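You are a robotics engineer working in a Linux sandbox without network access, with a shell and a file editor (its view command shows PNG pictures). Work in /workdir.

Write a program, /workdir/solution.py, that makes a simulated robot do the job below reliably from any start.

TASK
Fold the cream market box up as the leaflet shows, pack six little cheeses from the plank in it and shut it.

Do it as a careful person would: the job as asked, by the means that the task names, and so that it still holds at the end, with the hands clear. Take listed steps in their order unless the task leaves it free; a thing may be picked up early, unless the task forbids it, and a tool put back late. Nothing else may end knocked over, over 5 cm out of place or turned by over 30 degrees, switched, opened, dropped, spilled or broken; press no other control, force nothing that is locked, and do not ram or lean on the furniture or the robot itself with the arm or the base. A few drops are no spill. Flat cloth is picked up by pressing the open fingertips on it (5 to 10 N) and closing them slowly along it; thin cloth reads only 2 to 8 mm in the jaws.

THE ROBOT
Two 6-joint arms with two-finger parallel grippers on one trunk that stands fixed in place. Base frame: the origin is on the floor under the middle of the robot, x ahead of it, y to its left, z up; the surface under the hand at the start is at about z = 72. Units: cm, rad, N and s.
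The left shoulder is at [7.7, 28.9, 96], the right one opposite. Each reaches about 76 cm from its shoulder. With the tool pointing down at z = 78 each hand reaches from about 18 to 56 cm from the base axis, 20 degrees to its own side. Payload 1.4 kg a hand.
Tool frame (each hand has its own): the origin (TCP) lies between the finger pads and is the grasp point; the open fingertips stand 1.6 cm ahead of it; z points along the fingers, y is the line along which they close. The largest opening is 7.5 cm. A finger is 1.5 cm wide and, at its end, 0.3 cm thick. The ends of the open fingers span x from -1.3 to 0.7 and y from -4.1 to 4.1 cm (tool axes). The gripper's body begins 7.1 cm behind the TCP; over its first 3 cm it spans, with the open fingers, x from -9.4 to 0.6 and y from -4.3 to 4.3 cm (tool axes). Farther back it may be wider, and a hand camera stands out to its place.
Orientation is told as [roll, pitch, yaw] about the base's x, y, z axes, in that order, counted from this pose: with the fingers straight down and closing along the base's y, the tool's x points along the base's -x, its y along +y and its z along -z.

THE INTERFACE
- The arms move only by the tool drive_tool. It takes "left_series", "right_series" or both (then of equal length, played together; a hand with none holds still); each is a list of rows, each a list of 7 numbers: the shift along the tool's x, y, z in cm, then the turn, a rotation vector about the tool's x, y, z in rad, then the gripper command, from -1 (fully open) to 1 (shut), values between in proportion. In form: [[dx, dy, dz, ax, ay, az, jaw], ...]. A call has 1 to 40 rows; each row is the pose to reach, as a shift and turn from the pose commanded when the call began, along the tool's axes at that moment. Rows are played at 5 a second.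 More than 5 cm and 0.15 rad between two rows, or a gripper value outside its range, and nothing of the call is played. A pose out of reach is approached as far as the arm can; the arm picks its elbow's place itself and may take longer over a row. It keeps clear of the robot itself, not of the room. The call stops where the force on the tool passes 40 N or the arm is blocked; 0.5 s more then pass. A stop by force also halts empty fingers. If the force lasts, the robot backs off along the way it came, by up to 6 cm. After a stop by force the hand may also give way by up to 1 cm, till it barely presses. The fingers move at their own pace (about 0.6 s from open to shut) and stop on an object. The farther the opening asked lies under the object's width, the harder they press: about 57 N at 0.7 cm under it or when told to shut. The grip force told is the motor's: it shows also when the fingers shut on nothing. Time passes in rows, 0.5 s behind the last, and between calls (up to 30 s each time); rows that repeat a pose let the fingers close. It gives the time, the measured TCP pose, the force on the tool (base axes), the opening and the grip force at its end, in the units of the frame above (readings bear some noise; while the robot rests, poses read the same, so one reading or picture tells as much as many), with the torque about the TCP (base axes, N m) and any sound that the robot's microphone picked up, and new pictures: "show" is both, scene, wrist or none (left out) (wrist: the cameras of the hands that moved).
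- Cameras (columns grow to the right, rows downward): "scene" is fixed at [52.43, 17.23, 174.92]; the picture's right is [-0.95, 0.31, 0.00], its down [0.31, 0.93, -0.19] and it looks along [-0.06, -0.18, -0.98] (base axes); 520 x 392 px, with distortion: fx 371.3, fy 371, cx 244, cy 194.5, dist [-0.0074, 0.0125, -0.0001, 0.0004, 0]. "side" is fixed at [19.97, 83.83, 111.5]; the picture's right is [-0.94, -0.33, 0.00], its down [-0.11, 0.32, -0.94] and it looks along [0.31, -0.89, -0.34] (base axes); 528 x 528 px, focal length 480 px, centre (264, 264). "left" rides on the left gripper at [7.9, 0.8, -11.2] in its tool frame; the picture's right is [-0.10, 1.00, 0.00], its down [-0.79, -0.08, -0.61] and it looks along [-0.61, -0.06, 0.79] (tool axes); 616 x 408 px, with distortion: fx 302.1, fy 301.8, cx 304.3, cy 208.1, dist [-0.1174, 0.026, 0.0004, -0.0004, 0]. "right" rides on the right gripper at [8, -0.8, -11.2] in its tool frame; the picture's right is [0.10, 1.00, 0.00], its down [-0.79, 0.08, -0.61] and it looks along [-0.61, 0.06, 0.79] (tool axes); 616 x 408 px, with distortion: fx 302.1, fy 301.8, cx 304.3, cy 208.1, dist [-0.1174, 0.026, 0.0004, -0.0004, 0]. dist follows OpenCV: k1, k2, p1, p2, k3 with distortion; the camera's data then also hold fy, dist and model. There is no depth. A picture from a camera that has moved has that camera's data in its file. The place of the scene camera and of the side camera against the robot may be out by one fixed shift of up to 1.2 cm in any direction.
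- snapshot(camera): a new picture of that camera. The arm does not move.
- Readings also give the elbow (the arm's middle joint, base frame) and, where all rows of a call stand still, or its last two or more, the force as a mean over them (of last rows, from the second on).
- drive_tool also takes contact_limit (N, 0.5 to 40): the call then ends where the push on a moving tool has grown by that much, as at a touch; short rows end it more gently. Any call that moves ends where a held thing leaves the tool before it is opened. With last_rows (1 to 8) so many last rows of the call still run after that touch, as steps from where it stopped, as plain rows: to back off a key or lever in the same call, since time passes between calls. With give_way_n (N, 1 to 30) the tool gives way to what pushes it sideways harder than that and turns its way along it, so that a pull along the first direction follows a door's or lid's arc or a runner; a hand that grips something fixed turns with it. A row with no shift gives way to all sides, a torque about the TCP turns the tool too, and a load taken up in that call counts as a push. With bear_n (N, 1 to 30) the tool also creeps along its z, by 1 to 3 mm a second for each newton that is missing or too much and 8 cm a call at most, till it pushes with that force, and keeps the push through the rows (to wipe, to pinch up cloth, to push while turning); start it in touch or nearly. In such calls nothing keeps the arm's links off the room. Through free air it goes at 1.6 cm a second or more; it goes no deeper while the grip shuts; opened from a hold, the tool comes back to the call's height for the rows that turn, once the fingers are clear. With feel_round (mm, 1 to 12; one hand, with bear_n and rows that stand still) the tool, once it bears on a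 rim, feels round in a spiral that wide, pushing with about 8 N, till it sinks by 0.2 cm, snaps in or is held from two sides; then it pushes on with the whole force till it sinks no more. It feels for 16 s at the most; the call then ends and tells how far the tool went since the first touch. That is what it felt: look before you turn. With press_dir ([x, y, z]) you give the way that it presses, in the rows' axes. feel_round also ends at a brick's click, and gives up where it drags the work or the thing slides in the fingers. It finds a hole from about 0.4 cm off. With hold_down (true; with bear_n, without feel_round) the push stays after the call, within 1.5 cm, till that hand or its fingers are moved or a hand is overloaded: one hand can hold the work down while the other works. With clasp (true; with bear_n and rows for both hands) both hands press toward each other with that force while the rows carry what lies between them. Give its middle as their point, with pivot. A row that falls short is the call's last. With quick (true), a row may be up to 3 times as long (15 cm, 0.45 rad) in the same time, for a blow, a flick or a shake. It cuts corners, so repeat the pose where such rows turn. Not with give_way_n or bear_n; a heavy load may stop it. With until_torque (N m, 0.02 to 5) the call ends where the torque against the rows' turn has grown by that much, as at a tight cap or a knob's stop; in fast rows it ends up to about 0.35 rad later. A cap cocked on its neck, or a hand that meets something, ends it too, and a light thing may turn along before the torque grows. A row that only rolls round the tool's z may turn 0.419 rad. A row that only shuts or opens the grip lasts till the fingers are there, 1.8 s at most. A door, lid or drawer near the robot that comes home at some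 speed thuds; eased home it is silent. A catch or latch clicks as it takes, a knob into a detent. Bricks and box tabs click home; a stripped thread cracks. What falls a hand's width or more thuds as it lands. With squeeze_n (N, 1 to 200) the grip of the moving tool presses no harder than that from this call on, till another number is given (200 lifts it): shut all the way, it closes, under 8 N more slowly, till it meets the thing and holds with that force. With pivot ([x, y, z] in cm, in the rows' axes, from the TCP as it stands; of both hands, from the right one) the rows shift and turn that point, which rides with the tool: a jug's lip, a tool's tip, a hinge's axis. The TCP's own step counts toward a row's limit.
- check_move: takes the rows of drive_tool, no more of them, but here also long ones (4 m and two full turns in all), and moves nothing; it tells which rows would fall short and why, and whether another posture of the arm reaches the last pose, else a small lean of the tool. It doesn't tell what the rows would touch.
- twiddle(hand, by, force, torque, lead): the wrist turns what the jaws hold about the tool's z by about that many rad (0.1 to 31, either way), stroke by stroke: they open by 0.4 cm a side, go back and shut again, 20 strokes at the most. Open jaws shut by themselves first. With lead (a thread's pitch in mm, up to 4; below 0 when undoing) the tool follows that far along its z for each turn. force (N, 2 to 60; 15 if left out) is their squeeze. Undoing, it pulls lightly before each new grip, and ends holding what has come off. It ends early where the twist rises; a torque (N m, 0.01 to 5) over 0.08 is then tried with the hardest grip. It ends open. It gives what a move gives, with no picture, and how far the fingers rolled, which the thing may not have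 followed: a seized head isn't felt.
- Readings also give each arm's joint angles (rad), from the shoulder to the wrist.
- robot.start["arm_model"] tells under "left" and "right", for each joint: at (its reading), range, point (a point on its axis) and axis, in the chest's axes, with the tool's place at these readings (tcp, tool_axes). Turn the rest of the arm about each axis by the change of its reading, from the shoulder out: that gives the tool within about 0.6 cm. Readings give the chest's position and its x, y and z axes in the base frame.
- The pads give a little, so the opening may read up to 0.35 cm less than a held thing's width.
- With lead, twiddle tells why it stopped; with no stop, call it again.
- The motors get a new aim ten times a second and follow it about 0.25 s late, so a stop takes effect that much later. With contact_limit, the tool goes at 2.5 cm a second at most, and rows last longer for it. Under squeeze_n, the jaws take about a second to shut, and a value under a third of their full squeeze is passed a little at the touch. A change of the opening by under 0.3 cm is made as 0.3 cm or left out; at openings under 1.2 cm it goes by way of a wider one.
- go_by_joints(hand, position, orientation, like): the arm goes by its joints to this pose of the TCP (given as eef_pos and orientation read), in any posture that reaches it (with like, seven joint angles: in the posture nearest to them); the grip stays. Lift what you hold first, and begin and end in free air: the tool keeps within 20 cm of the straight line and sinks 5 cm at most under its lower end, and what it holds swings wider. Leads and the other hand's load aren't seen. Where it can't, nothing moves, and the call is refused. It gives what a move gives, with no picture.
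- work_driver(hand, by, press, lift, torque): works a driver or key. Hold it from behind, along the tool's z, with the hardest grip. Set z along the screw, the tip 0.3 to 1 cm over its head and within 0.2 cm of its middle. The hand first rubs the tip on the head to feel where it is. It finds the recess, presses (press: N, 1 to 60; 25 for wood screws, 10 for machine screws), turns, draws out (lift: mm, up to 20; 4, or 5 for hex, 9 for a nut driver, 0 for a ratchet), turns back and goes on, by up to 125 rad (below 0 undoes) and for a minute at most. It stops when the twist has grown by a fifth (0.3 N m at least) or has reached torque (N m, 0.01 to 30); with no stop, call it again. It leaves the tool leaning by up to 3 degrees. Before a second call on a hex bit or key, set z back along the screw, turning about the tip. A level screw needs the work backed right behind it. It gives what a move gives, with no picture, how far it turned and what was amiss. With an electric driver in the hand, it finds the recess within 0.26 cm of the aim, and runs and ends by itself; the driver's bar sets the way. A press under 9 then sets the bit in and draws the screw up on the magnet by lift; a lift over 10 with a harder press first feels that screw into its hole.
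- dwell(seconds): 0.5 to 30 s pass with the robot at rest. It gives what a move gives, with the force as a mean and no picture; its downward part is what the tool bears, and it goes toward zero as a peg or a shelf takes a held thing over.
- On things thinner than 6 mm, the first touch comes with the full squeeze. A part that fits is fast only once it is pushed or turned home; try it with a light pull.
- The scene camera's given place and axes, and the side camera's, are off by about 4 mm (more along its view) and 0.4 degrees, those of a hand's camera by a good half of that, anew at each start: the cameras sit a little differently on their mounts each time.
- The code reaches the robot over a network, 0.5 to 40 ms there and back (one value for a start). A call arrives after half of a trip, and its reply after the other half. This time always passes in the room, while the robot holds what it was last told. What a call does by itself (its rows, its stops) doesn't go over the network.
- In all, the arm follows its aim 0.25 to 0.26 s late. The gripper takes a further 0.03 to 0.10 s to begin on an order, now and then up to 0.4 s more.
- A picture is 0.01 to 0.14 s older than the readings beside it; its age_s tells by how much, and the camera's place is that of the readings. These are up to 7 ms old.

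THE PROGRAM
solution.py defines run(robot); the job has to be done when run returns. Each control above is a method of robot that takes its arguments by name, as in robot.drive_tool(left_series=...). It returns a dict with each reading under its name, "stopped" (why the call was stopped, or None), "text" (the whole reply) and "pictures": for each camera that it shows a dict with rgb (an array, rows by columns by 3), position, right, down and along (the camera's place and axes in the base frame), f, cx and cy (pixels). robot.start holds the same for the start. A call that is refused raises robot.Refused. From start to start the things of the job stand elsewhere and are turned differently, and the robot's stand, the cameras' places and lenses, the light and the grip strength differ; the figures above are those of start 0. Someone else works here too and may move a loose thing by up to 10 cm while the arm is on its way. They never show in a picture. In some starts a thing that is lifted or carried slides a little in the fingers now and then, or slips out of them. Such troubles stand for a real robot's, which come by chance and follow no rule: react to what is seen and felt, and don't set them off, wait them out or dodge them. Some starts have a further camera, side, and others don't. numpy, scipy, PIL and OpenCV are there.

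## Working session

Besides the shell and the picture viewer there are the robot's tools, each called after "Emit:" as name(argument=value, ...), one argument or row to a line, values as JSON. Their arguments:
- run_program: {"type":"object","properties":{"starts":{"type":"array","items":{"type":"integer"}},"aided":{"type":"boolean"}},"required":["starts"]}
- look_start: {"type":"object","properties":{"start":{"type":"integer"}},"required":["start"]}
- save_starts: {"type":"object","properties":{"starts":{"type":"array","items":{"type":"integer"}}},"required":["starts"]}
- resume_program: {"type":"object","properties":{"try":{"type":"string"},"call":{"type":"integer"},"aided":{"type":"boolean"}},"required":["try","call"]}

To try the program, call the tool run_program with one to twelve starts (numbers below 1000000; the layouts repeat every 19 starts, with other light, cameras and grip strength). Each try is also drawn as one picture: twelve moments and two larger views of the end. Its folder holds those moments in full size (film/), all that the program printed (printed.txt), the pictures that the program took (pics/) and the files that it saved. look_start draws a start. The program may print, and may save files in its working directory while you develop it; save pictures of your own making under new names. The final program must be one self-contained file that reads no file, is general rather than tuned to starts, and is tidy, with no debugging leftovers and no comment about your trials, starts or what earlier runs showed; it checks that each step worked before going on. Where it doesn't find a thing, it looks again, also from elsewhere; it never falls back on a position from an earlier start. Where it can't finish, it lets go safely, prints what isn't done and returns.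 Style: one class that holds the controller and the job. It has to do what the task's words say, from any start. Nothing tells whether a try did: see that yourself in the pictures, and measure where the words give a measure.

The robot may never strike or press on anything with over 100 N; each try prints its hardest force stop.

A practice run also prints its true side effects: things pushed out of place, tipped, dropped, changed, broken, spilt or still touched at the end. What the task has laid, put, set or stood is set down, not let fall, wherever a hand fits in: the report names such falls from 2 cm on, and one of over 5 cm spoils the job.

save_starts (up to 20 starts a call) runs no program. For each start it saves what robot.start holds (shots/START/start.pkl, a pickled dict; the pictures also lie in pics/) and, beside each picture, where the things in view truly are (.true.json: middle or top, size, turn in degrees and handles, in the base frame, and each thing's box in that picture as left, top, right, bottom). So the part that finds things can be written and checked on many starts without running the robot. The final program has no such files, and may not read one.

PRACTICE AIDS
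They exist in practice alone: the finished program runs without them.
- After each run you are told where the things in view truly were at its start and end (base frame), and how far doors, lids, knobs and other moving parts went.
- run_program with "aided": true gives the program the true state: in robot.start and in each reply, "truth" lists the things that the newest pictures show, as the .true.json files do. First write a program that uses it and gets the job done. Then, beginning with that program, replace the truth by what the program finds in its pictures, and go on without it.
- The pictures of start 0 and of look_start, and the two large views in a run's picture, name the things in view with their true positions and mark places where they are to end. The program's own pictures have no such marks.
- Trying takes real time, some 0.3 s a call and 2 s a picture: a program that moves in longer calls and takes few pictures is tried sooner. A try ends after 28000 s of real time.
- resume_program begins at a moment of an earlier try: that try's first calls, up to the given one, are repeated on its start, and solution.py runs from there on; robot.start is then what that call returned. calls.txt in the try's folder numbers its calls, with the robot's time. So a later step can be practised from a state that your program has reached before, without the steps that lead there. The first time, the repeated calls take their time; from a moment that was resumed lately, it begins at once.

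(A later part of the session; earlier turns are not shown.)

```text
truly, parts that move: cream market box inner wall turns from 90 (shut) to 0 (open) degrees: 0 at the start, 0 to 111.1 on the way, 96.4 at the end; cream market box wall top turns from 90 (shut) to 0 (open) degrees: 0 at the start, 0 to 97.3 on the way, 82.7 at the end; cream market box front wall turns from 90 (shut) to 0 (open) degrees: -0 at the start, -0 to 90.6 on the way, 89.5 at the end; cream market box right front ear turns from 90 (shut) to 0 (open) degrees: -0 at the start, -9.8 to 138.8 on the way, 89.6 at the end; cream market box left front ear turns from 90 (shut) to 0 (open) degrees: -0 at the start, -9.8 to 138.5 on the way, 89.6 at the end; cream market box right side turns from 90 (shut) to 0 (open) degrees: 0 at the start, 0 to 140.9 on the way, 89 at the end; cream market box left side turns from 90 (shut) to 0 (open) degrees: -0 at the start, -0 to 140.9 on the way, 89 at the end; cream market box left back ear turns from 90 (shut) to 0 (open) degrees: 0 at the start, -10 to 140.2 on the way, 82.5 at the end
The box is folded, packed and shut.

start 16: the program ran to its end; ended at 434 s after 221 calls; force stops 0; side effects: none; picture: runs/065_start16/film.png
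truly, at the start (base frame, cm): cream market box middle [41.3, 18.6, 72.1], turned -121.0 degrees; little cheese middle [53.2, -17.7, 74.2], turned 66.0 degrees; cream market box inside top [41.4, 18.5, 72.3], turned -121.0 degrees; little cheese middle [53.2, -9.3, 74.2], turned -56.0 degrees; little cheese middle [36.8, -9.3, 74.2], turned -59.0 degrees; little cheese middle [36.8, -17.7, 74.2], turned -5.0 degrees; little cheese middle [45.0, -17.7, 74.2], turned 120.0 degrees; little cheese middle [45.0, -9.3, 74.2], turned -162.0 degrees; cream market box right side middle [34.9, 8.2, 72.1], turned to 0.0 degrees (shut 90.0, open 0.0); cream market box right front ear middle [26.6, 13.3, 72.1], turned to -0.0 degrees (shut 90.0, open 0.0); plank middle [45.0, -13.5, 72.5], turned -90.0 degrees; cream market box right back ear middle [43.1, 3.3, 72.1], turned to 0.0 degrees (shut 90.0, open 0.0); cream market box front wall middle [33.0, 23.6, 72.1], turned to -0.0 degrees (shut 90.0, open 0.0); cream market box wall top middle [30.7, 25.1, 72.1], turned to 0.0 degrees (shut 90.0, open 0.0); cream market box inner wall middle [28.3, 26.5, 72.1], turned to 0.0 degrees (shut 90.0, open 0.0); cream market box back wall middle [49.5, 13.6, 72.1], turned to -0.0 degrees (shut 90.0, open 0.0)
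truly, at the end (base frame, cm): cream market box middle [49.2, 11.9, 72.2], turned -90.0 degrees; little cheese middle [53.1, -18.0, 74.2], turned 65.0 degrees; cream market box inside top [49.4, 11.9, 72.3], turned -90.0 degrees; little cheese middle [53.2, -9.6, 74.2], turned -57.0 degrees; little cheese middle [36.8, -9.4, 74.2], turned -60.0 degrees; little cheese middle [36.7, -17.8, 74.2], turned -6.0 degrees; little cheese middle [44.9, -17.9, 74.2], turned 119.0 degrees; little cheese middle [45.0, -9.5, 74.2], turned -162.0 degrees; plank middle [45.0, -13.7, 72.5], turned -91.0 degrees; cream market box right front ear middle [41.9, 4.8, 74.9], turned to 82.2 degrees (shut 90.0, open 0.0); cream market box left front ear middle [42.0, 18.9, 74.9], turned to 82.5 degrees (shut 90.0, open 0.0); cream market box right side middle [49.2, 1.9, 74.6], turned to 82.8 degrees (shut 90.0, open 0.0); cream market box left side middle [49.2, 21.8, 74.6], turned to 83.8 degrees (shut 90.0, open 0.0); cream market box wall top middle [39.0, 11.9, 76.4], turned to 41.4 degrees (shut 90.0, open 0.0); cream market box inner wall middle [41.3, 11.9, 77.6], turned to 65.4 degrees (shut 90.0, open 0.0); cream market box front wall middle [40.5, 11.9, 74.1], turned to 51.8 degrees (shut 90.0, open 0.0)
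truly, parts that move: cream market box right side turns from 90 (shut) to 0 (open) degrees: 0 at the start, 0 to 139.8 on the way, 82.8 at the end; cream market box right front ear turns from 90 (shut) to 0 (open) degrees: -0 at the start, -7.5 to 138.5 on the way, 82.2 at the end; cream market box right back ear turns from 90 (shut) to 0 (open) degrees: 0 at the start, -7.8 to 139.1 on the way, 82.3 at the end; cream market box front wall turns from 90 (shut) to 0 (open) degrees: -0 at the start, -0 to 90.7 on the way, 51.8 at the end; cream market box wall top turns from 90 (shut) to 0 (open) degrees: 0 at the start, 0 to 96.9 on the way, 41.4 at the end; cream market box inner wall turns from 90 (shut) to 0 (open) degrees: 0 at the start, 0 to 111.2 on the way, 65.4 at the end; cream market box back wall turns from 90 (shut) to 0 (open) degrees: -0 at the start, -1 to 8.6 on the way, -0 at the end; cream market box left front ear turns from 90 (shut) to 0 (open) degrees: -0 at the start, -8.4 to 138.7 on the way, 82.5 at the end
Failed to roll the front wall in: the front wall stands at 52 degrees.
Failed to roll the front wall in: the box keeps moving.
Failed to roll the front wall in: the right hand has no hold.

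start 17: the program ran to its end; ended at 908 s after 507 calls; force stops 0; side effects: none; picture: runs/065_start17/film.png
truly, at the start (base frame, cm): cream market box middle [41.6, 15.8, 72.1], turned -93.0 degrees; little cheese middle [42.0, -17.6, 74.2], turned 112.0 degrees; cream market box inside top [41.8, 15.8, 72.3], turned -93.0 degrees; little cheese middle [51.2, -10.4, 74.2], turned -64.0 degrees; little cheese middle [34.9, -8.2, 74.2], turned -67.0 degrees; little cheese middle [33.8, -16.6, 74.2], turned -12.0 degrees; little cheese middle [50.1, -18.7, 74.2], turned 59.0 degrees; little cheese middle [43.1, -9.3, 74.2], turned -169.0 degrees; plank middle [42.5, -13.5, 72.5], turned -97.0 degrees; cream market box right front ear middle [31.2, 4.2, 72.1], turned to -0.0 degrees (shut 90.0, open 0.0); cream market box front wall middle [32.0, 16.3, 72.1], turned to -0.0 degrees (shut 90.0, open 0.0); cream market box wall top middle [29.2, 16.5, 72.1], turned to 0.0 degrees (shut 90.0, open 0.0); cream market box inner wall middle [26.4, 16.6, 72.1], turned to 0.0 degrees (shut 90.0, open 0.0); cream market box right side middle [41.0, 3.7, 72.1], turned to 0.0 degrees (shut 90.0, open 0.0); cream market box left front ear middle [32.5, 28.4, 72.1], turned to -0.0 degrees (shut 90.0, open 0.0); cream market box right back ear middle [50.5, 3.2, 72.1], turned to 0.0 degrees (shut 90.0, open 0.0)
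truly, at the end (base frame, cm): cream market box middle [34.1, 11.4, 72.1], turned -87.0 degrees; little cheese middle [37.1, 9.4, 73.5], turned -43.0 degrees; cream market box inside top [34.3, 11.4, 72.3], turned -87.0 degrees; little cheese middle [51.2, -10.4, 74.2], turned -64.0 degrees; little cheese middle [33.9, -16.6, 74.2], turned -12.0 degrees; little cheese middle [50.1, -18.7, 74.2], turned 58.0 degrees; little cheese middle [43.1, -9.3, 74.2], turned -169.0 degrees; little cheese middle [39.8, -15.5, 74.2], turned 112.0 degrees; plank middle [42.5, -13.5, 72.5], turned -97.0 degrees; cream market box right side middle [34.7, 1.7, 74.6], turned to 88.7 degrees (shut 90.0, open 0.0); cream market box left side middle [33.6, 21.1, 74.6], turned to 88.7 degrees (shut 90.0, open 0.0); cream market box right front ear middle [27.7, 4.2, 74.7], turned to 89.6 degrees (shut 90.0, open 0.0); cream market box left lid wing middle [50.3, 21.5, 79.5], turned to 90.5 degrees (shut 90.0, open 0.0); cream market box left back ear middle [40.9, 18.8, 74.7], turned to 83.0 degrees (shut 90.0, open 0.0); cream market box left front ear middle [26.9, 17.7, 74.7], turned to 89.6 degrees (shut 90.0, open 0.0); cream market box right back ear middle [41.7, 4.8, 74.7], turned to 82.5 degrees (shut 90.0, open 0.0)
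truly, parts that move: cream market box right front ear turns from 90 (shut) to 0 (open) degrees: -0 at the start, -7.6 to 138.6 on the way, 89.6 at the end; cream market box front wall turns from 90 (shut) to 0 (open) degrees: -0 at the start, -0 to 90.6 on the way, 89.5 at the end; cream market box wall top turns from 90 (shut) to 0 (open) degrees: 0 at the start, 0 to 96.9 on the way, 78.7 at the end; cream market box inner wall turns from 90 (shut) to 0 (open) degrees: 0 at the start, 0 to 123.1 on the way, 100.3 at the end; cream market box right side turns from 90 (shut) to 0 (open) degrees: 0 at the start, 0 to 139.8 on the way, 88.7 at the end; cream market box left front ear turns from 90 (shut) to 0 (open) degrees: -0 at the start, -9.3 to 137.7 on the way, 89.6 at the end; cream market box right back ear turns from 90 (shut) to 0 (open) degrees: 0 at the start, -7.8 to 139.2 on the way, 82.5 at the end; cream market box left side turns from 90 (shut) to 0 (open) degrees: -0 at the start, -0 to 140.6 on the way, 88.7 at the end
Failed to roll the front wall in: the right hand has no hold.
Failed to pack the cheeses: 5 cheeses are not in the box.
Failed to pack the cheeses: 5 cheeses are not in the box.
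Failed to pack the cheeses: 5 cheeses are not in the box.

start 18: the program ran to its end; ended at 818 s after 477 calls; force stops 0; side effects: none; picture: runs/065_start18/film.png
truly, at the start (base frame, cm): cream market box middle [42.3, 17.7, 72.1], turned -105.0 degrees; little cheese middle [48.6, -7.7, 74.2], turned -42.0 degrees; cream market box inside top [42.5, 17.7, 72.3], turned -105.0 degrees; little cheese middle [40.7, -9.7, 74.2], turned -147.0 degrees; little cheese middle [34.8, -19.9, 74.2], turned 9.0 degrees; little cheese middle [42.7, -17.9, 74.2], turned 134.0 degrees; little cheese middle [32.7, -11.7, 74.2], turned -45.0 degrees; little cheese middle [50.7, -15.9, 74.2], turned 80.0 degrees; cream market box right front ear middle [29.8, 8.5, 72.1], turned to -0.0 degrees (shut 90.0, open 0.0); cream market box front wall middle [33.0, 20.2, 72.1], turned to -0.0 degrees (shut 90.0, open 0.0); cream market box wall top middle [30.3, 20.9, 72.1], turned to 0.0 degrees (shut 90.0, open 0.0); cream market box inner wall middle [27.7, 21.6, 72.1], turned to 0.0 degrees (shut 90.0, open 0.0); cream market box right side middle [39.2, 6.0, 72.1], turned to 0.0 degrees (shut 90.0, open 0.0); plank middle [41.7, -13.8, 72.5], turned -76.0 degrees; cream market box left front ear middle [36.0, 31.9, 72.1], turned to -0.0 degrees (shut 90.0, open 0.0); cream market box right back ear middle [48.5, 3.6, 72.1], turned to 0.0 degrees (shut 90.0, open 0.0)
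truly, at the end (base frame, cm): cream market box middle [38.7, 7.4, 72.1], turned -85.0 degrees; little cheese middle [42.0, 7.7, 73.5], turned -113.0 degrees; cream market box inside top [38.9, 7.4, 72.3], turned -85.0 degrees; little cheese middle [32.7, -11.7, 74.2], turned -45.0 degrees; little cheese middle [34.8, -19.9, 74.2], turned 9.0 degrees; little cheese middle [42.7, -17.9, 74.2], turned 134.0 degrees; little cheese middle [50.7, -15.9, 74.2], turned 80.0 degrees; little cheese middle [48.6, -7.7, 74.2], turned -42.0 degrees; plank middle [41.7, -13.8, 72.5], turned -76.0 degrees; cream market box right side middle [39.5, -2.3, 74.6], turned to 88.8 degrees (shut 90.0, open 0.0); cream market box right front ear middle [32.5, 0.0, 74.7], turned to 89.6 degrees (shut 90.0, open 0.0); cream market box left side middle [37.9, 17.0, 74.6], turned to 89.3 degrees (shut 90.0, open 0.0); cream market box wall top middle [31.9, 6.8, 77.1], turned to 81.8 degrees (shut 90.0, open 0.0); cream market box right back ear middle [46.4, 1.0, 74.7], turned to 83.1 degrees (shut 90.0, open 0.0); cream market box inner wall middle [32.2, 6.8, 74.7], turned to 97.2 degrees (shut 90.0, open 0.0); cream market box front wall middle [31.5, 6.7, 74.6], turned to 89.5 degrees (shut 90.0, open 0.0)
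truly, parts that move: cream market box right front ear turns from 90 (shut) to 0 (open) degrees: -0 at the start, -9.2 to 137.4 on the way, 89.6 at the end; cream market box front wall turns from 90 (shut) to 0 (open) degrees: -0 at the start, -0 to 90.6 on the way, 89.5 at the end; cream market box wall top turns from 90 (shut) to 0 (open) degrees: 0 at the start, 0 to 97.4 on the way, 81.8 at the end; cream market box inner wall turns from 90 (shut) to 0 (open) degrees: 0 at the start, 0 to 105.4 on the way, 97.2 at the end; cream market box right side turns from 90 (shut) to 0 (open) degrees: 0 at the start, 0 to 140.6 on the way, 88.8 at the end; cream market box left front ear turns from 90 (shut) to 0 (open) degrees: -0 at the start, -10.1 to 136.9 on the way, 89.6 at the end; cream market box right back ear turns from 90 (shut) to 0 (open) degrees: 0 at the start, -9.5 to 140 on the way, 83.1 at the end; cream market box left side turns from 90 (shut) to 0 (open) degrees: -0 at the start, -0 to 141 on the way, 89.3 at the end
Failed to pack the cheeses: 5 cheeses are not in the box.
Failed to pack the cheeses: 5 cheeses are not in the box.
Failed to pack the cheeses: 5 cheeses are not in the box.
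```

```bash
cd /workdir; for s in 1 2 3 6 8 9 10 11 13 16 17 18; do echo "--- $s"; grep -E "FAILED|!!|END" runs/065_start$s/log.txt | cut -c1-200; done
```

```text
--- 1
166 lock_tabs+15 r(-7.1 -3.2 2.9) d(-0.3 -0.2 0.6) F(0 -1 1) w0.93 B(0.5 0.7)+0 WT=80 IW=100 !!stopped in row 16 (right hand): the arm was blocked; the commanded pose is now the measured one !!heard: 
307 put_cheese+7 r(-2.2 0.6 5.4) d(0.8 -5.6 -1.4) F(-1 -3 0) w5.02 B(1.7 11.3)-18   !!right hand out of reach, approached as far as the arm can: row 15 (row 15: the arm can't take that pose from this 
FAILED pack the cheeses the right hand can't get there
309 let_go+9 r(-3.1 -3.1 11.4) d(-1.4 -0.9 -5.6) F(0 1 0) B(1.7 11.3)-18   !!right hand out of reach, approached as far as the arm can: row 3 (row 3: the arm can't take that pose from this posture; sh
324 put_cheese+7 r(6.8 -9.4 8.3) d(9.8 -15.6 1.5) F(-2 -1 -1) w4.93 B(0.4 0.7)+1   !!right hand out of reach, approached as far as the arm can: row 15 (row 15: the arm is stretched; short by 1.8 cm an
FAILED pack the cheeses the right hand can't get there
FAILED pack the cheeses 2 cheeses are not in the box
END real 1515 robot 694 08:46:29
--- 2
166 lock_tabs+15 r(-7.2 -3.0 3.1) d(-0.4 0 0.8) F(0 -1 2) w0.91 B(0.7 -0.3)-1  !!stopped in row 15 (right hand): the arm was blocked; the commanded pose is now the measured one !!heard: click, click
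274 put_cheese+7 r(3.2 5.3 5.4) d(-0.5 -0.9 -1.4) F(-1 -1 0) w4.94 B(-0.0 14.8)-0   !!right hand out of reach, approached as far as the arm can: row 8 (row 8: the arm can't take that pose from this po
FAILED shut the lid the box is not seen
FAILED shut the lid the box is not seen
FAILED shut the lid the box is not seen
END real 1892 robot 860 08:52:47
--- 3
166 lock_tabs+15 r(-7.2 -3.1 3.0) d(-0.4 -0.1 0.7) F(1 2 2) w0.90 B(-0.1 -0.7)-2 WT=80 IW=100 !!stopped in row 15 (right hand): the arm was blocked; the commanded pose is now the measured one !!heard:
FAILED pack the cheeses 6 cheeses are not in the box
FAILED pack the cheeses 6 cheeses are not in the box
FAILED pack the cheeses 6 cheeses are not in the box
END real 1683 robot 824 08:49:48
--- 6
163 lock_tabs+15 r(-7.0 -2.9 3.1) d(-0.2 0.1 0.8) F(-2 -3 4) w0.90 B(0.3 0)+0 WT=80 IW=100  !!heard: click, click
END real 1592 robot 722 08:47:47
--- 8
166 lock_tabs+15 r(-6.9 -3.1 3.1) d(-0.1 -0.1 0.8) F(0 0 1) w0.88 B(0.2 -1.0)-1 WT=77 IW=103 !!stopped in row 15 (right hand): the arm was blocked; the commanded pose is now the measured one
169 lock_tabs+15 r(-7.1 -4.0 0.6) d(-0.3 -1.0 -1.7) F(-3 -2 -2) w0.92 B(-0.1 -1.1)-2 IW=99 WT=82  !!heard: click, click
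END real 1693 robot 742 08:49:58
--- 9
FAILED roll the front wall in the right hand has no hold
162 let_go+9 l(9.2 8.4 11.7) d(7.8 -1.5 -5.3) F(-1 0 -2) B(1.1 -1.7)-3/2   !!left hand out of reach, approached as far as the arm can: row 4 (row 4: joint 4 at its end (1 is at the shoulder); short by
169 approach+3 l(-5.8 11.3 11.2) d(-5.8 1.6 2.6) F(-3 0 -1) B(1.1 -1.9)-3   !!left hand out of reach, approached as far as the arm can: row 11 (row 11: joint 4 at its end (1 is at the shoulder); short
FAILED roll the front wall in the left hand can't get there
170 let_go+9 l(-5.5 11.2 11.1) d(-1.7 0.1 -5.8) F(-4 1 -2) B(1.1 -1.9)-3   !!left hand out of reach, approached as far as the arm can: row 4 (row 4: joint 4 at its end (1 is at the shoulder); short by
171 let_go+9 l(-5.5 11.2 11.1) d(-1.7 0.1 -5.9) F(-1 1 -1) B(1.1 -1.9)-3   !!left hand out of reach, approached as far as the arm can: row 1 (row 1: joint 4 at its end (1 is at the shoulder); short by
199 lock_tabs+15 r(-6.8 -3.5 3.1) d(0 -0.5 0.8) F(1 2 0) w0.90 B(0.8 -1.8)-4 WT=80 IW=100 !!stopped in row 15 (right hand): the arm was blocked; the commanded pose is now the measured one !!heard: cli
FAILED fold the right wing the box is not seen
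FAILED fold the right wing the box keeps moving
250 let_go+9 l(7.8 -20.0 15.3) d(-1.7 1.5 1.5) F(0 1 0) B(1.0 -0.5)-3   !!left hand out of reach, approached as far as the arm can: row 9 (row 9: joint 4 at its end (1 is at the shoulder); short by 1.
251 let_go+9 l(8.1 -20.1 15.5) d(-1.5 1.4 -1.5) F(-2 3 -1) B(1.0 -0.5)-3   !!left hand out of reach, approached as far as the arm can: row 1 (row 1: joint 4 at its end (1 is at the shoulder); short by
256 approach+3 l(9.7 -8.5 13.0) d(-6.9 7.1 2.3) F(-2 1 1) B(1.5 -0.7)-2   !!left hand out of reach, approached as far as the arm can: row 10 (row 10: the arm would meet the other arm; short by 1.5 cm 
FAILED fold the right wing the left hand can't get there
257 let_go+9 l(9.8 -8.5 13.0) d(3.7 4.0 -2.7) F(0 -1 0) B(1.5 -0.7)-2   !!left hand out of reach, approached as far as the arm can: row 4 (row 4: the arm would meet the other arm; short by 1.2 cm and 
258 let_go+9 l(9.8 -8.5 13.0) d(3.7 4.0 -4.0) F(0 1 2) B(1.5 -0.7)-2   !!left hand out of reach, approached as far as the arm can: row 1 (row 1: the arm would meet the other arm; short by 1.3 cm and 0
END real 1263 robot 521 08:42:48
--- 10
163 lock_tabs+15 r(-7.0 -3.0 3.2) d(-0.2 0 0.9) F(0 -1 0) w0.90 B(-0.4 1.3)+1 WT=80 IW=100  !!heard: click, click
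END real 1679 robot 774 08:49:44
--- 11
158 roll_front+42 r(-4.4 -2.5 2.6) d(-0.1 0.5 0.5) F(0 -1 1) B(0.2 -0.4)-1 IW=44 WT=97 RFE=90 !!stopped in row 7 (right hand): the held thing left the tool; the commanded pose is now the measured one
171 lock_tabs+18 r(-7.1 -3.1 7.2) d(-0.3 -0.1 -0.8) F(2 2 0) B(0.3 -0.8)-1 WT=80 IW=99  !!heard: click, click
END real 1710 robot 758 08:49:17
--- 13
166 lock_tabs+15 r(-7.1 -3.0 3.1) d(-0.3 0 0.8) F(0 1 1) w0.90 B(-0.1 -0.4)-0 WT=80 IW=100 !!stopped in row 15 (right hand): the arm was blocked; the commanded pose is now the measured one !!heard: cl
END real 1700 robot 759 08:49:08
--- 16
166 lock_tabs+15 r(-7.0 -3.0 3.0) d(-0.2 0 0.7) F(1 1 2) w0.88 B(1.1 -0.1)-1  !!stopped in row 15 (right hand): the arm was blocked; the commanded pose is now the measured one
FAILED roll the front wall in the front wall stands at 52 degrees
177 let_go+9 l(4.9 9.0 11.1) d(3.8 -0.8 -5.9) F(3 0 -1) B(1.1 -0.2)-1   !!left hand out of reach, approached as far as the arm can: row 4 (row 4: joint 4 at its end (1 is at the shoulder); short by 1.
FAILED roll the front wall in the box keeps moving
193 let_go+9 l(-5.6 11.5 10.3) d(-3.5 0.1 -5.5) F(0 -1 0) B(1.2 -0.2)-1   !!left hand out of reach, approached as far as the arm can: row 3 (row 3: joint 4 at its end (1 is at the shoulder); short by 
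194 let_go+9 l(-5.5 11.5 10.8) d(-3.3 0.1 -6.2) F(0 0 -1) B(1.2 -0.2)-1   !!left hand out of reach, approached as far as the arm can: row 1 (row 1: joint 4 at its end (1 is at the shoulder); short by 
FAILED roll the front wall in the right hand has no hold
215 let_go+9 l(0.6 9.6 8.7) d(1.1 -0.3 -8.3) F(1 0 -1) B(1.3 -0.1)-0   !!left hand out of reach, approached as far as the arm can: row 1 (row 1: joint 4 at its end (1 is at the shoulder); short by 0.7
END real 1076 robot 434 08:38:43
--- 17
158 roll_front+42 r(-4.4 -2.6 2.8) d(-0.1 0.4 0.7) F(1 2 0) w2.99 B(0 0)-0 WT=97 IW=43 RFE=91 !!stopped in row 7 (right hand): the held thing left the tool; the commanded pose is now the measured one
FAILED roll the front wall in the right hand has no hold
162 let_go+9 l(1.2 9.6 11.1) d(0.1 -0.3 -5.9) F(-1 0 1) B(0.3 0.1)-0   !!left hand out of reach, approached as far as the arm can: row 3 (row 3: joint 4 at its end (1 is at the shoulder); short by 0.8
165 survey+2 l(-13.5 25.4 19.2) d(-0.3 -0.2 0.2) F(1 0 1) r(-15.9 -25.3 18.9) d(-0.2 0.1 -0.1) F(1 1 0) B(-2.5 -4.9)-1 RFE=83 RS=84 IW=60 WT=53 FW=51 LFE=83 LS=84  !!heard: thud
182 roll_front+42 r(-4.6 -3.5 0.5) d(-0.4 -0.5 -1.6) F(1 0 -1) w2.92 B(-0.2 -0.3)-2 FW=90 IW=123 WT=28 !!stopped in row 7 (right hand): the held thing left the tool; the commanded pose is now the meas
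190 lock_tabs+15 r(-7.0 -3.2 2.9) d(-0.2 -0.2 0.6) F(0 0 2) w0.90 B(0.1 -0.2)-1  !!stopped in row 16 (right hand): the arm was blocked; the commanded pose is now the measured one
193 lock_tabs+15 r(-7.2 -3.9 0.7) d(-0.4 -0.9 -1.6) F(2 2 -3) w0.94 B(-0.2 -0.3)-1 IW=100 WT=81  !!heard: click, click
FAILED pack the cheeses 5 cheeses are not in the box
FAILED pack the cheeses 5 cheeses are not in the box
FAILED pack the cheeses 5 cheeses are not in the box
END real 1870 robot 908 08:51:56
--- 18
163 lock_tabs+15 r(-6.6 -3.1 3.2) d(0.2 -0.1 0.9) F(-2 -2 2) w0.90 B(1.1 -1.1)-2 WT=81  !!heard: click, click
FAILED pack the cheeses 5 cheeses are not in the box
FAILED pack the cheeses 5 cheeses are not in the box
FAILED pack the cheeses 5 cheeses are not in the box
END real 1640 robot 818 08:48:34
```

```bash
cd /workdir && sed -n '/== pack/,$p' runs/065_start1/log.txt | cut -c1-190 | head -70
```

```text
== pack the cheeses t=529
241 park+1 l(5.0 32.3 21.9) d(0.1 -0.4 -0.1) F(1 0 0) B(0.7 0.6)+1  
242 pack+3 r(-5.1 -40.8 17.6) d(-0.3 -0.1 -0.4) F(0 0 0) B(0.7 0.6)+1  
243   look pack+4 0.98/255 moved(0 0.1 0.1) B(0.7 0.5)+1  
  loose 6 true (9.2 -19.6 2.2) (1.1 -18.9 2.2) (8.6 -28.0 2.2) (0.4 -27.3 2.2) (17.4 -20.2 2.2) (16.7 -28.5 2.2)
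244 take_cheese+12 r(-0.5 -20.1 7.4) d(-0.7 -0.6 -0.6) F(0 1 1) B(0.7 0.5)+1  
  cheese 0.38 (36.4 -10.2 73.0) shift (-0.4 0 0) true(1.2 0.6 0)
247 take_cheese+16 r(-0.8 -19.9 1.3) d(-0.6 -0.5 0) F(-2 -1 6) B(0.7 0.5)+1  
248 take_cheese+17 r(-0.5 -19.7 1.3) d(-0.4 -0.3 0) F(0 -1 3) w4.93 B(0.7 0.5)+1  
249 take_cheese+21 r(-1.1 -20.0 5.4) d(-0.9 -0.7 -1.1) F(0 0 -2) w4.93 B(0.7 0.5)+1  
250 put_cheese+7 r(3.2 -0.5 5.2) d(-0.5 -0.5 -1.6) F(-2 -3 0) w4.93 B(1.2 3.6)+1  
252   look put_cheese+8 0.94/484 moved(0.2 3.3 -0.3) B(0.6 0.4)+1 RFE=90-4 WT=78+4 
253 put_cheese+9 r(3.0 -0.7 1.2) d(-0.7 -0.7 -1.3) F(-3 -2 -1) w4.93 B(0.6 0.4)+1  
254 put_cheese+10 r(2.9 -0.5 0.8) d(-0.4 -0.5 -0.1) F(0 -1 6) w4.93 B(0.6 0.4)+1  
255 put_cheese+13 r(3.2 -0.6 6.9) d(-0.5 -0.6 -2.1) F(-2 -1 0) B(0.8 0.4)+1  
256 pack+3 r(-5.3 -44.2 17.4) d(-0.1 -0.2 -0.6) F(-2 1 0) B(0.8 0.4)+1  
257   look pack+4 0.98/259 moved(0.1 0 0.1) B(0.7 0.4)+1  
  loose 5 true (3.4 0.2 1.5) (-0.2 -30.6 2.2) (8.0 -31.2 2.2) (16.8 -23.4 2.2) (16.2 -31.7 2.2) (8.6 -22.8 2.2)
258 take_cheese+12 r(7.2 -23.7 7.1) d(-0.6 -0.4 -0.9) F(3 1 -1) B(0.7 0.4)+1  
  cheese 0.37 (44.6 -10.1 73.0) shift (-0.4 -0.1 0) true(1.2 0.7 0)
261 take_cheese+16 r(6.9 -23.8 1.2) d(-0.5 -0.5 -0.1) F(-2 0 3) B(0.7 0.4)+1  
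262 take_cheese+17 r(7.3 -23.6 1.2) d(-0.1 -0.2 -0.1) F(-1 -1 3) w4.99 B(0.7 0.4)+1  
263 take_cheese+21 r(6.5 -23.9 5.0) d(-0.9 -0.5 -1.5) F(1 -1 -1) w4.99 B(0.7 0.4)+1  
264 put_cheese+7 r(3.4 5.9 5.5) d(-0.3 -0.3 -1.3) F(-3 -2 0) w4.99 B(0.6 0.8)+1  
266   look put_cheese+8 0.80/278 moved(-0.1 0.1 1.8) B(0.7 0.7)-1 WT=78+4 LFE=90-11 LBE?0.3 L?0.4 slow 3
267 put_cheese+9 r(2.8 5.4 1.0) d(-0.9 -0.8 -1.5) F(-1 -2 1) w4.99 B(0.7 0.7)-1  
268 put_cheese+10 r(2.9 5.5 0.7) d(-0.4 -0.2 -0.2) F(1 -1 5) w4.99 B(0.7 0.8)-1  
269 put_cheese+13 r(2.9 5.2 6.8) d(-0.8 -0.5 -2.2) F(-2 -1 0) B(0.7 0.8)-1  
270 pack+3 r(-7.0 -44.1 17.7) d(-0.3 -0.1 -0.3) F(0 0 -1) B(0.7 0.8)-1  
271   look pack+4 0.97/260 moved(0.1 0.2 -0.9) B(0.6 0.6)+0 LFE=90-13 
  loose 4 true (3.4 0.3 1.5) (2.9 5.9 1.5) (7.5 -31.6 2.2) (-0.7 -30.9 2.2) (16.4 -23.9 2.2) (15.6 -32.3 2.2)
272 take_cheese+12 r(15.0 -25.2 6.8) d(-0.5 -0.5 -1.2) F(-3 -1 0) B(0.6 0.6)+0  
  cheese 0.29 (53.1 -9.8 72.0) shift (-0.2 0.2 -1.0) true(0.9 0.7 1.0)
275 take_cheese+16 r(15.2 -25.0 1.0) d(-0.2 -0.5 0.7) F(-1 -1 4) B(0.6 0.6)+0  
276 take_cheese+17 r(15.4 -24.8 1.0) d(0 -0.3 0.7) F(-2 -1 6) w4.99 B(0.6 0.6)+0  
277 take_cheese+21 r(14.4 -25.1 3.6) d(-1.1 -0.5 -1.9) F(-2 -1 -2) w4.99 B(0.6 0.6)+0  
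278 put_cheese+7 r(3.3 -6.5 5.6) d(-0.4 -0.3 -1.2) F(1 -1 0) w4.99 B(-0.1 3.9)+2  
280   look put_cheese+8 0.87/599 moved(-1.1 3.2 1.7) B(0.6 0.5)+1 RFE=90-4 
281 put_cheese+9 r(3.8 -7.0 5.1) d(0.1 -0.8 2.6) F(-2 -4 14) w4.99 B(0.6 2.1)+2  
282 put_cheese+10 r(5.0 -5.3 4.9) d(1.7 0.4 4.0) F(-3 -5 15) w4.99 B(1.3 3.4)+6  
283 put_cheese+13 r(3.1 -6.4 6.8) d(-0.6 -0.7 -2.2) F(-1 -1 0) B(1.4 3.4)+6  
284 pack+3 r(-7.0 -47.4 17.3) d(-0.2 0.1 -0.7) F(-1 1 0) B(1.4 3.4)+6  
285   look pack+4 0.97/289 moved(0.4 3.0 4.9) B(0.6 0.4)+1 LFE=90-14 
  loose 3 true (3.4 0.1 1.5) (2.9 5.7 1.5) (4.9 -7.8 2.8)T87 (-4.9 -36.8 2.2) (11.2 -40.1 2.2) (3.1 -38.5 2.2)
286 take_cheese+12 r(-6.4 -37.8 7.6) d(-0.6 -0.4 -0.4) F(0 0 1) B(0.6 0.4)+1  
  cheese 0.35 (36.4 -19.1 73.0) shift (-0.6 -0.3 0) true(1.4 1.1 0)
289 take_cheese+16 r(-7.1 -37.9 1.2) d(-0.6 -0.4 -0.1) F(-3 1 9) B(0.6 0.4)+1  
290 take_cheese+17 r(-6.8 -37.9 1.2) d(-0.3 -0.4 -0.1) F(0 0 2) w4.93 B(0.6 0.4)+1  
291 take_cheese+21 r(-7.5 -37.9 5.6) d(-1.0 -0.4 -0.9) F(1 0 0) w4.93 B(0.6 0.4)+1  
292 put_cheese+7 r(-3.8 -0.7 5.3) d(-0.8 -0.7 -1.5) F(-4 -3 0) w4.93 B(0.7 1.5)+1  
294   look put_cheese+8 0.86/379 moved(-0.1 1.1 -0.4) B(0.5 0.4)+1 IW=101+4 LFE=90-15 L?0.3 slow 2
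295 put_cheese+9 r(-3.6 -0.9 5.0) d(-0.6 -0.9 2.1) F(3 -1 11) w4.93 B(0.7 0.6)+0  
296 put_cheese+10 r(-3.3 -0.6 4.8) d(-0.8 -0.6 3.5) F(2 -2 14) w4.93 B(0.7 0.7)+0  
297 put_cheese+13 r(-3.5 -0.7 7.3) d(-0.5 -0.7 -1.7) F(0 0 0) B(0.5 0.7)-1 IW=98 
298 pack+3 r(-11.9 -50.8 17.6) d(-0.2 -0.1 -0.4) F(-2 1 -2) B(0.5 0.7)-1  
300   look pack+4 0.95/606 moved(-0.1 0.3 -1.2) B(0.5 0.4)+0 LFE=90-15 
  loose 2 true (3.3 0.1 1.5) (2.9 5.8 1.5) (4.7 -7.3 2.8)T96 (-3.1 -0.5 1.5) (4.1 -39.8 2.2) (12.2 -41.2 2.2)
301 take_cheese+12 r(2.4 -40.7 7.4) d(-0.8 -0.3 -0.6) F(-1 0 1) B(0.5 0.4)+0  
  cheese 0.32 (45.1 -18.3 72.0) shift (-0.2 0.2 -1.0) true(0.9 0.5 1.0)
304 take_cheese+16 r(2.5 -40.7 1.0) d(-0.5 -0.6 0.7) F(-5 0 9) B(0.5 0.4)+0  
305 take_cheese+17 r(2.9 -40.6 1.0) d(-0.1 -0.5 0.7) F(-2 -1 8) w4.99 B(0.5 0.4)+0  
306 take_cheese+21 r(2.0 -40.5 4.2) d(-1.1 -0.4 -1.3) F(-1 -1 -1) w4.99 B(0.5 0.4)+0  
307 put_cheese+7 r(-2.2 0.6 5.4) d(0.8 -5.6 -1.4) F(-1 -3 0) w5.02 B(1.7 11.3)-18   !!right hand out of reach, approached as far as the arm can: row 15 (row 15: the arm can't take that pose 
FAILED pack the cheeses the right hand can't get there
308 let_go+9 r(-2.4 -2.4 9.8) d(-0.7 -0.1 -0.8) F(2 1 0) B(1.7 11.3)-18  
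309 let_go+9 r(-3.1 -3.1 11.4) d(-1.4 -0.9 -5.6) F(0 1 0) B(1.7 11.3)-18   !!right hand out of reach, approached as far as the arm can: row 3 (row 3: the arm can't take that pose from this p
310 survey+2 l(3.3 16.2 19.0) d(-0.1 -0.1 0) F(1 0 0) r(-8.6 -32.9 19.1) d(0.3 0.4 0.1) F(-2 1 0) B(1.7 11.3)-18  
313   look survey+3 0.27/639 moved(1.1 0.9 8.5) B(2.0 10.5)-26 WT=82-4 LFE=90-16 IW=98+8 F?0.1 LS?0.2 RS?0.1 LBE?0.2 RBE?0.3 WT?0.4 L?0.1 LLW?0.3 RLW?0.4 LF?0.2 slow 16
314 park+1 l(8.1 19.0 22.1) d(0 -0.2 0.1) F(-2 0 -2) B(2.0 10.5)-26  
315 pack+3 r(-18.8 -49.1 17.7) d(0.6 0.5 -0.3) F(-2 2 -1) B(2.0 10.5)-26  
```

```bash
cd /workdir && for s in 3 17 18 2 6 8 10 11 13; do echo "--- $s"; grep -E "^  cheese" runs/065_start$s/log.txt | cut -c1-190 | head -7; done
```

```text
--- 3
  cheese 0.15 (37.8 -6.6 72.0) shift (0.5 1.9 -1.0) true(-1.0 -2.7 1.0)
  cheese 0.14 (37.6 -6.7 72.0) shift (0.4 1.8 -1.0) true(-0.8 -2.7 1.0)
  cheese 0.15 (37.2 -7.2 72.0) shift (0 1.3 -1.0) true(-0.4 -2.1 1.0)
  cheese 0.15 (37.8 -6.6 72.0) shift (0.5 1.9 -1.0) true(-1.0 -2.7 1.0)
  cheese 0.15 (37.7 -6.7 72.0) shift (0.5 1.8 -1.0) true(-0.9 -2.6 1.0)
  cheese 0.15 (37.7 -6.7 72.0) shift (0.5 1.8 -1.0) true(-0.9 -2.7 1.0)
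  cheese 0.15 (37.2 -7.2 72.0) shift (0 1.3 -1.0) true(-0.5 -2.1 1.0)
--- 17
  cheese 0.23 (35.0 -6.9 72.0) shift (0 1.4 -1.0) true(-0.1 -1.3 1.0)
  cheese 0.24 (34.9 -6.8 72.0) shift (-0.1 1.4 -1.0) true(0 -1.4 1.0)
  cheese 0.25 (35.0 -6.8 72.0) shift (0 1.5 -1.0) true(-0.1 -1.4 1.0)
  cheese 0.23 (35.1 -6.8 72.0) shift (0.1 1.5 -1.0) true(-0.2 -1.4 1.0)
  cheese 0.24 (35.0 -6.7 72.0) shift (0 1.5 -1.0) true(-0.1 -1.5 1.0)
  cheese 0.25 (35.0 -6.7 72.0) shift (0 1.5 -1.0) true(-0.1 -1.5 1.0)
  cheese 0.25 (35.0 -6.7 72.0) shift (0 1.6 -1.0) true(-0.1 -1.5 1.0)
--- 18
  cheese 0.34 (39.9 -8.8 73.0) shift (-0.4 -0.1 0) true(0.8 -0.8 0)
  cheese 0.23 (48.0 -5.5 72.0) shift (-0.2 1.0 -1.0) true(0.6 -2.2 1.0)
  cheese 0.22 (48.1 -5.4 72.0) shift (-0.1 1.1 -1.0) true(0.5 -2.3 1.0)
  cheese 0.25 (48.2 -5.9 72.0) shift (-0.1 0.6 -1.0) true(0.4 -1.8 1.0)
  cheese 0.23 (48.1 -5.4 72.0) shift (-0.2 1.1 -1.0) true(0.5 -2.3 1.0)
  cheese 0.24 (48.0 -5.7 72.0) shift (-0.2 0.8 -1.0) true(0.6 -2.0 1.0)
  cheese 0.24 (48.1 -5.6 72.0) shift (-0.1 0.9 -1.0) true(0.5 -2.1 1.0)
--- 2
  cheese 0.26 (38.0 -7.4 73.0) shift (-0.2 1.6 0) true(0.7 -1.7 0)
  cheese 0.24 (46.5 -6.9 72.0) shift (0 1.9 -1.0) true(0.4 -2.3 1.0)
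  cheese 0.24 (46.5 -6.9 72.0) shift (0 1.9 -1.0) true(0.4 -2.3 1.0)
  cheese 0.25 (46.5 -6.9 72.0) shift (0 1.9 -1.0) true(0.4 -2.3 1.0)
  cheese 0.24 (54.3 -8.4 72.0) shift (-0.4 0.4 -1.0) true(0.8 -1.0 1.0)
  cheese 0.23 (54.4 -8.4 72.0) shift (-0.4 0.4 -1.0) true(0.7 -1.0 1.0)
  cheese 0.23 (54.4 -8.3 72.0) shift (-0.3 0.5 -1.0) true(0.7 -1.1 1.0)
--- 6
  cheese 0.42 (37.6 -8.6 73.0) shift (-0.4 -0.1 0) true(0.8 -0.1 0)
  cheese 0.41 (45.8 -9.4 73.0) shift (-0.2 -0.2 0) true(0.8 0.1 0)
  cheese 0.43 (36.9 -17.1 73.0) shift (-0.4 -0.1 0) true(0.9 0 0)
  cheese 0.39 (54.1 -10.1 73.0) shift (-0.2 -0.1 0) true(0.7 0.2 0)
  cheese 0.41 (45.1 -17.9 73.0) shift (-0.2 -0.4 0) true(0.9 0.2 0)
  cheese 0.37 (53.8 -18.2 72.0) shift (0.2 0.1 -1.0) true(0.4 -0.1 1.0)
--- 8
  cheese 0.42 (36.8 -8.5 73.0) shift (-0.2 0 0) true(0 -0.8 0)
  cheese 0.41 (45.0 -8.4 73.0) shift (-0.2 -0.1 0) true(0 -0.9 0)
  cheese 0.40 (53.4 -8.1 73.0) shift (-0.1 -0.1 0) true(-0.2 -1.2 0)
  cheese 0.41 (37.1 -17.2 73.0) shift (-0.2 -0.2 0) true(-0.3 -0.4 0)
  cheese 0.35 (45.7 -16.2 72.0) shift (0.2 0.5 -1.0) true(-0.7 -1.5 1.0)
  cheese 0.40 (53.6 -16.8 73.0) shift (-0.1 -0.2 0) true(-0.4 -0.9 0)
--- 10
  cheese 0.29 (33.9 -11.1 73.0) shift (-0.6 -0.1 0) true(0.7 1.1 0)
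  cheese 0.22 (42.7 -8.8 72.0) shift (0 1.9 -1.0) true(0 -0.6 1.0)
  cheese 0.23 (42.8 -8.8 72.0) shift (0 1.9 -1.0) true(0 -0.6 1.0)
  cheese 0.23 (42.8 -8.8 72.0) shift (0 1.9 -1.0) true(0 -0.6 1.0)
  cheese 0.27 (42.2 -10.1 72.0) shift (-0.6 0.6 -1.0) true(0.5 0.7 1.0)
  cheese 0.24 (50.4 -10.1 72.0) shift (-0.6 0.2 -1.0) true(0.5 1.2 1.0)
  cheese 0.25 (50.6 -10.2 72.0) shift (-0.4 0.1 -1.0) true(0.3 1.3 1.0)
--- 11
  cheese 0.38 (36.4 -9.1 73.0) shift (-0.4 -0.1 0) true(0.4 -0.2 0)
  cheese 0.26 (44.9 -8.0 72.0) shift (0.2 1.0 -1.0) true(0.1 -1.4 1.0)
  cheese 0.27 (53.2 -8.2 72.0) shift (0.2 0.6 -1.0) true(0 -1.2 1.0)
  cheese 0.37 (36.5 -17.5 73.0) shift (-0.3 0 0) true(0.3 -0.2 0)
  cheese 0.37 (44.6 -17.4 73.0) shift (-0.4 -0.1 0) true(0.4 -0.3 0)
  cheese 0.28 (53.5 -16.4 72.0) shift (0.2 0.8 -1.0) true(-0.2 -1.2 1.0)
--- 13
  cheese 0.32 (36.0 -8.6 73.0) shift (0 0.7 0) true(-0.1 -0.6 0)
  cheese 0.30 (44.5 -8.2 73.0) shift (0.2 1.3 0) true(-0.4 -1.1 0)
  cheese 0.30 (53.4 -7.9 72.0) shift (0.9 1.6 -1.0) true(-1.1 -1.6 1.0)
  cheese 0.36 (36.0 -16.8 73.0) shift (0 0.9 0) true(-0.2 -0.8 0)
  cheese 0.32 (44.4 -17.1 73.0) shift (0.1 0.9 0) true(-1.6 1.2 0)
  cheese 0.31 (39.4 -9.1 73.0) shift (0.1 0.9 0) true(-0.4 -0.9 0)
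  cheese 0.35 (52.4 -17.9 72.0) shift (-0.1 -0.1 -1.0) true(-0.3 0 1.0)
```

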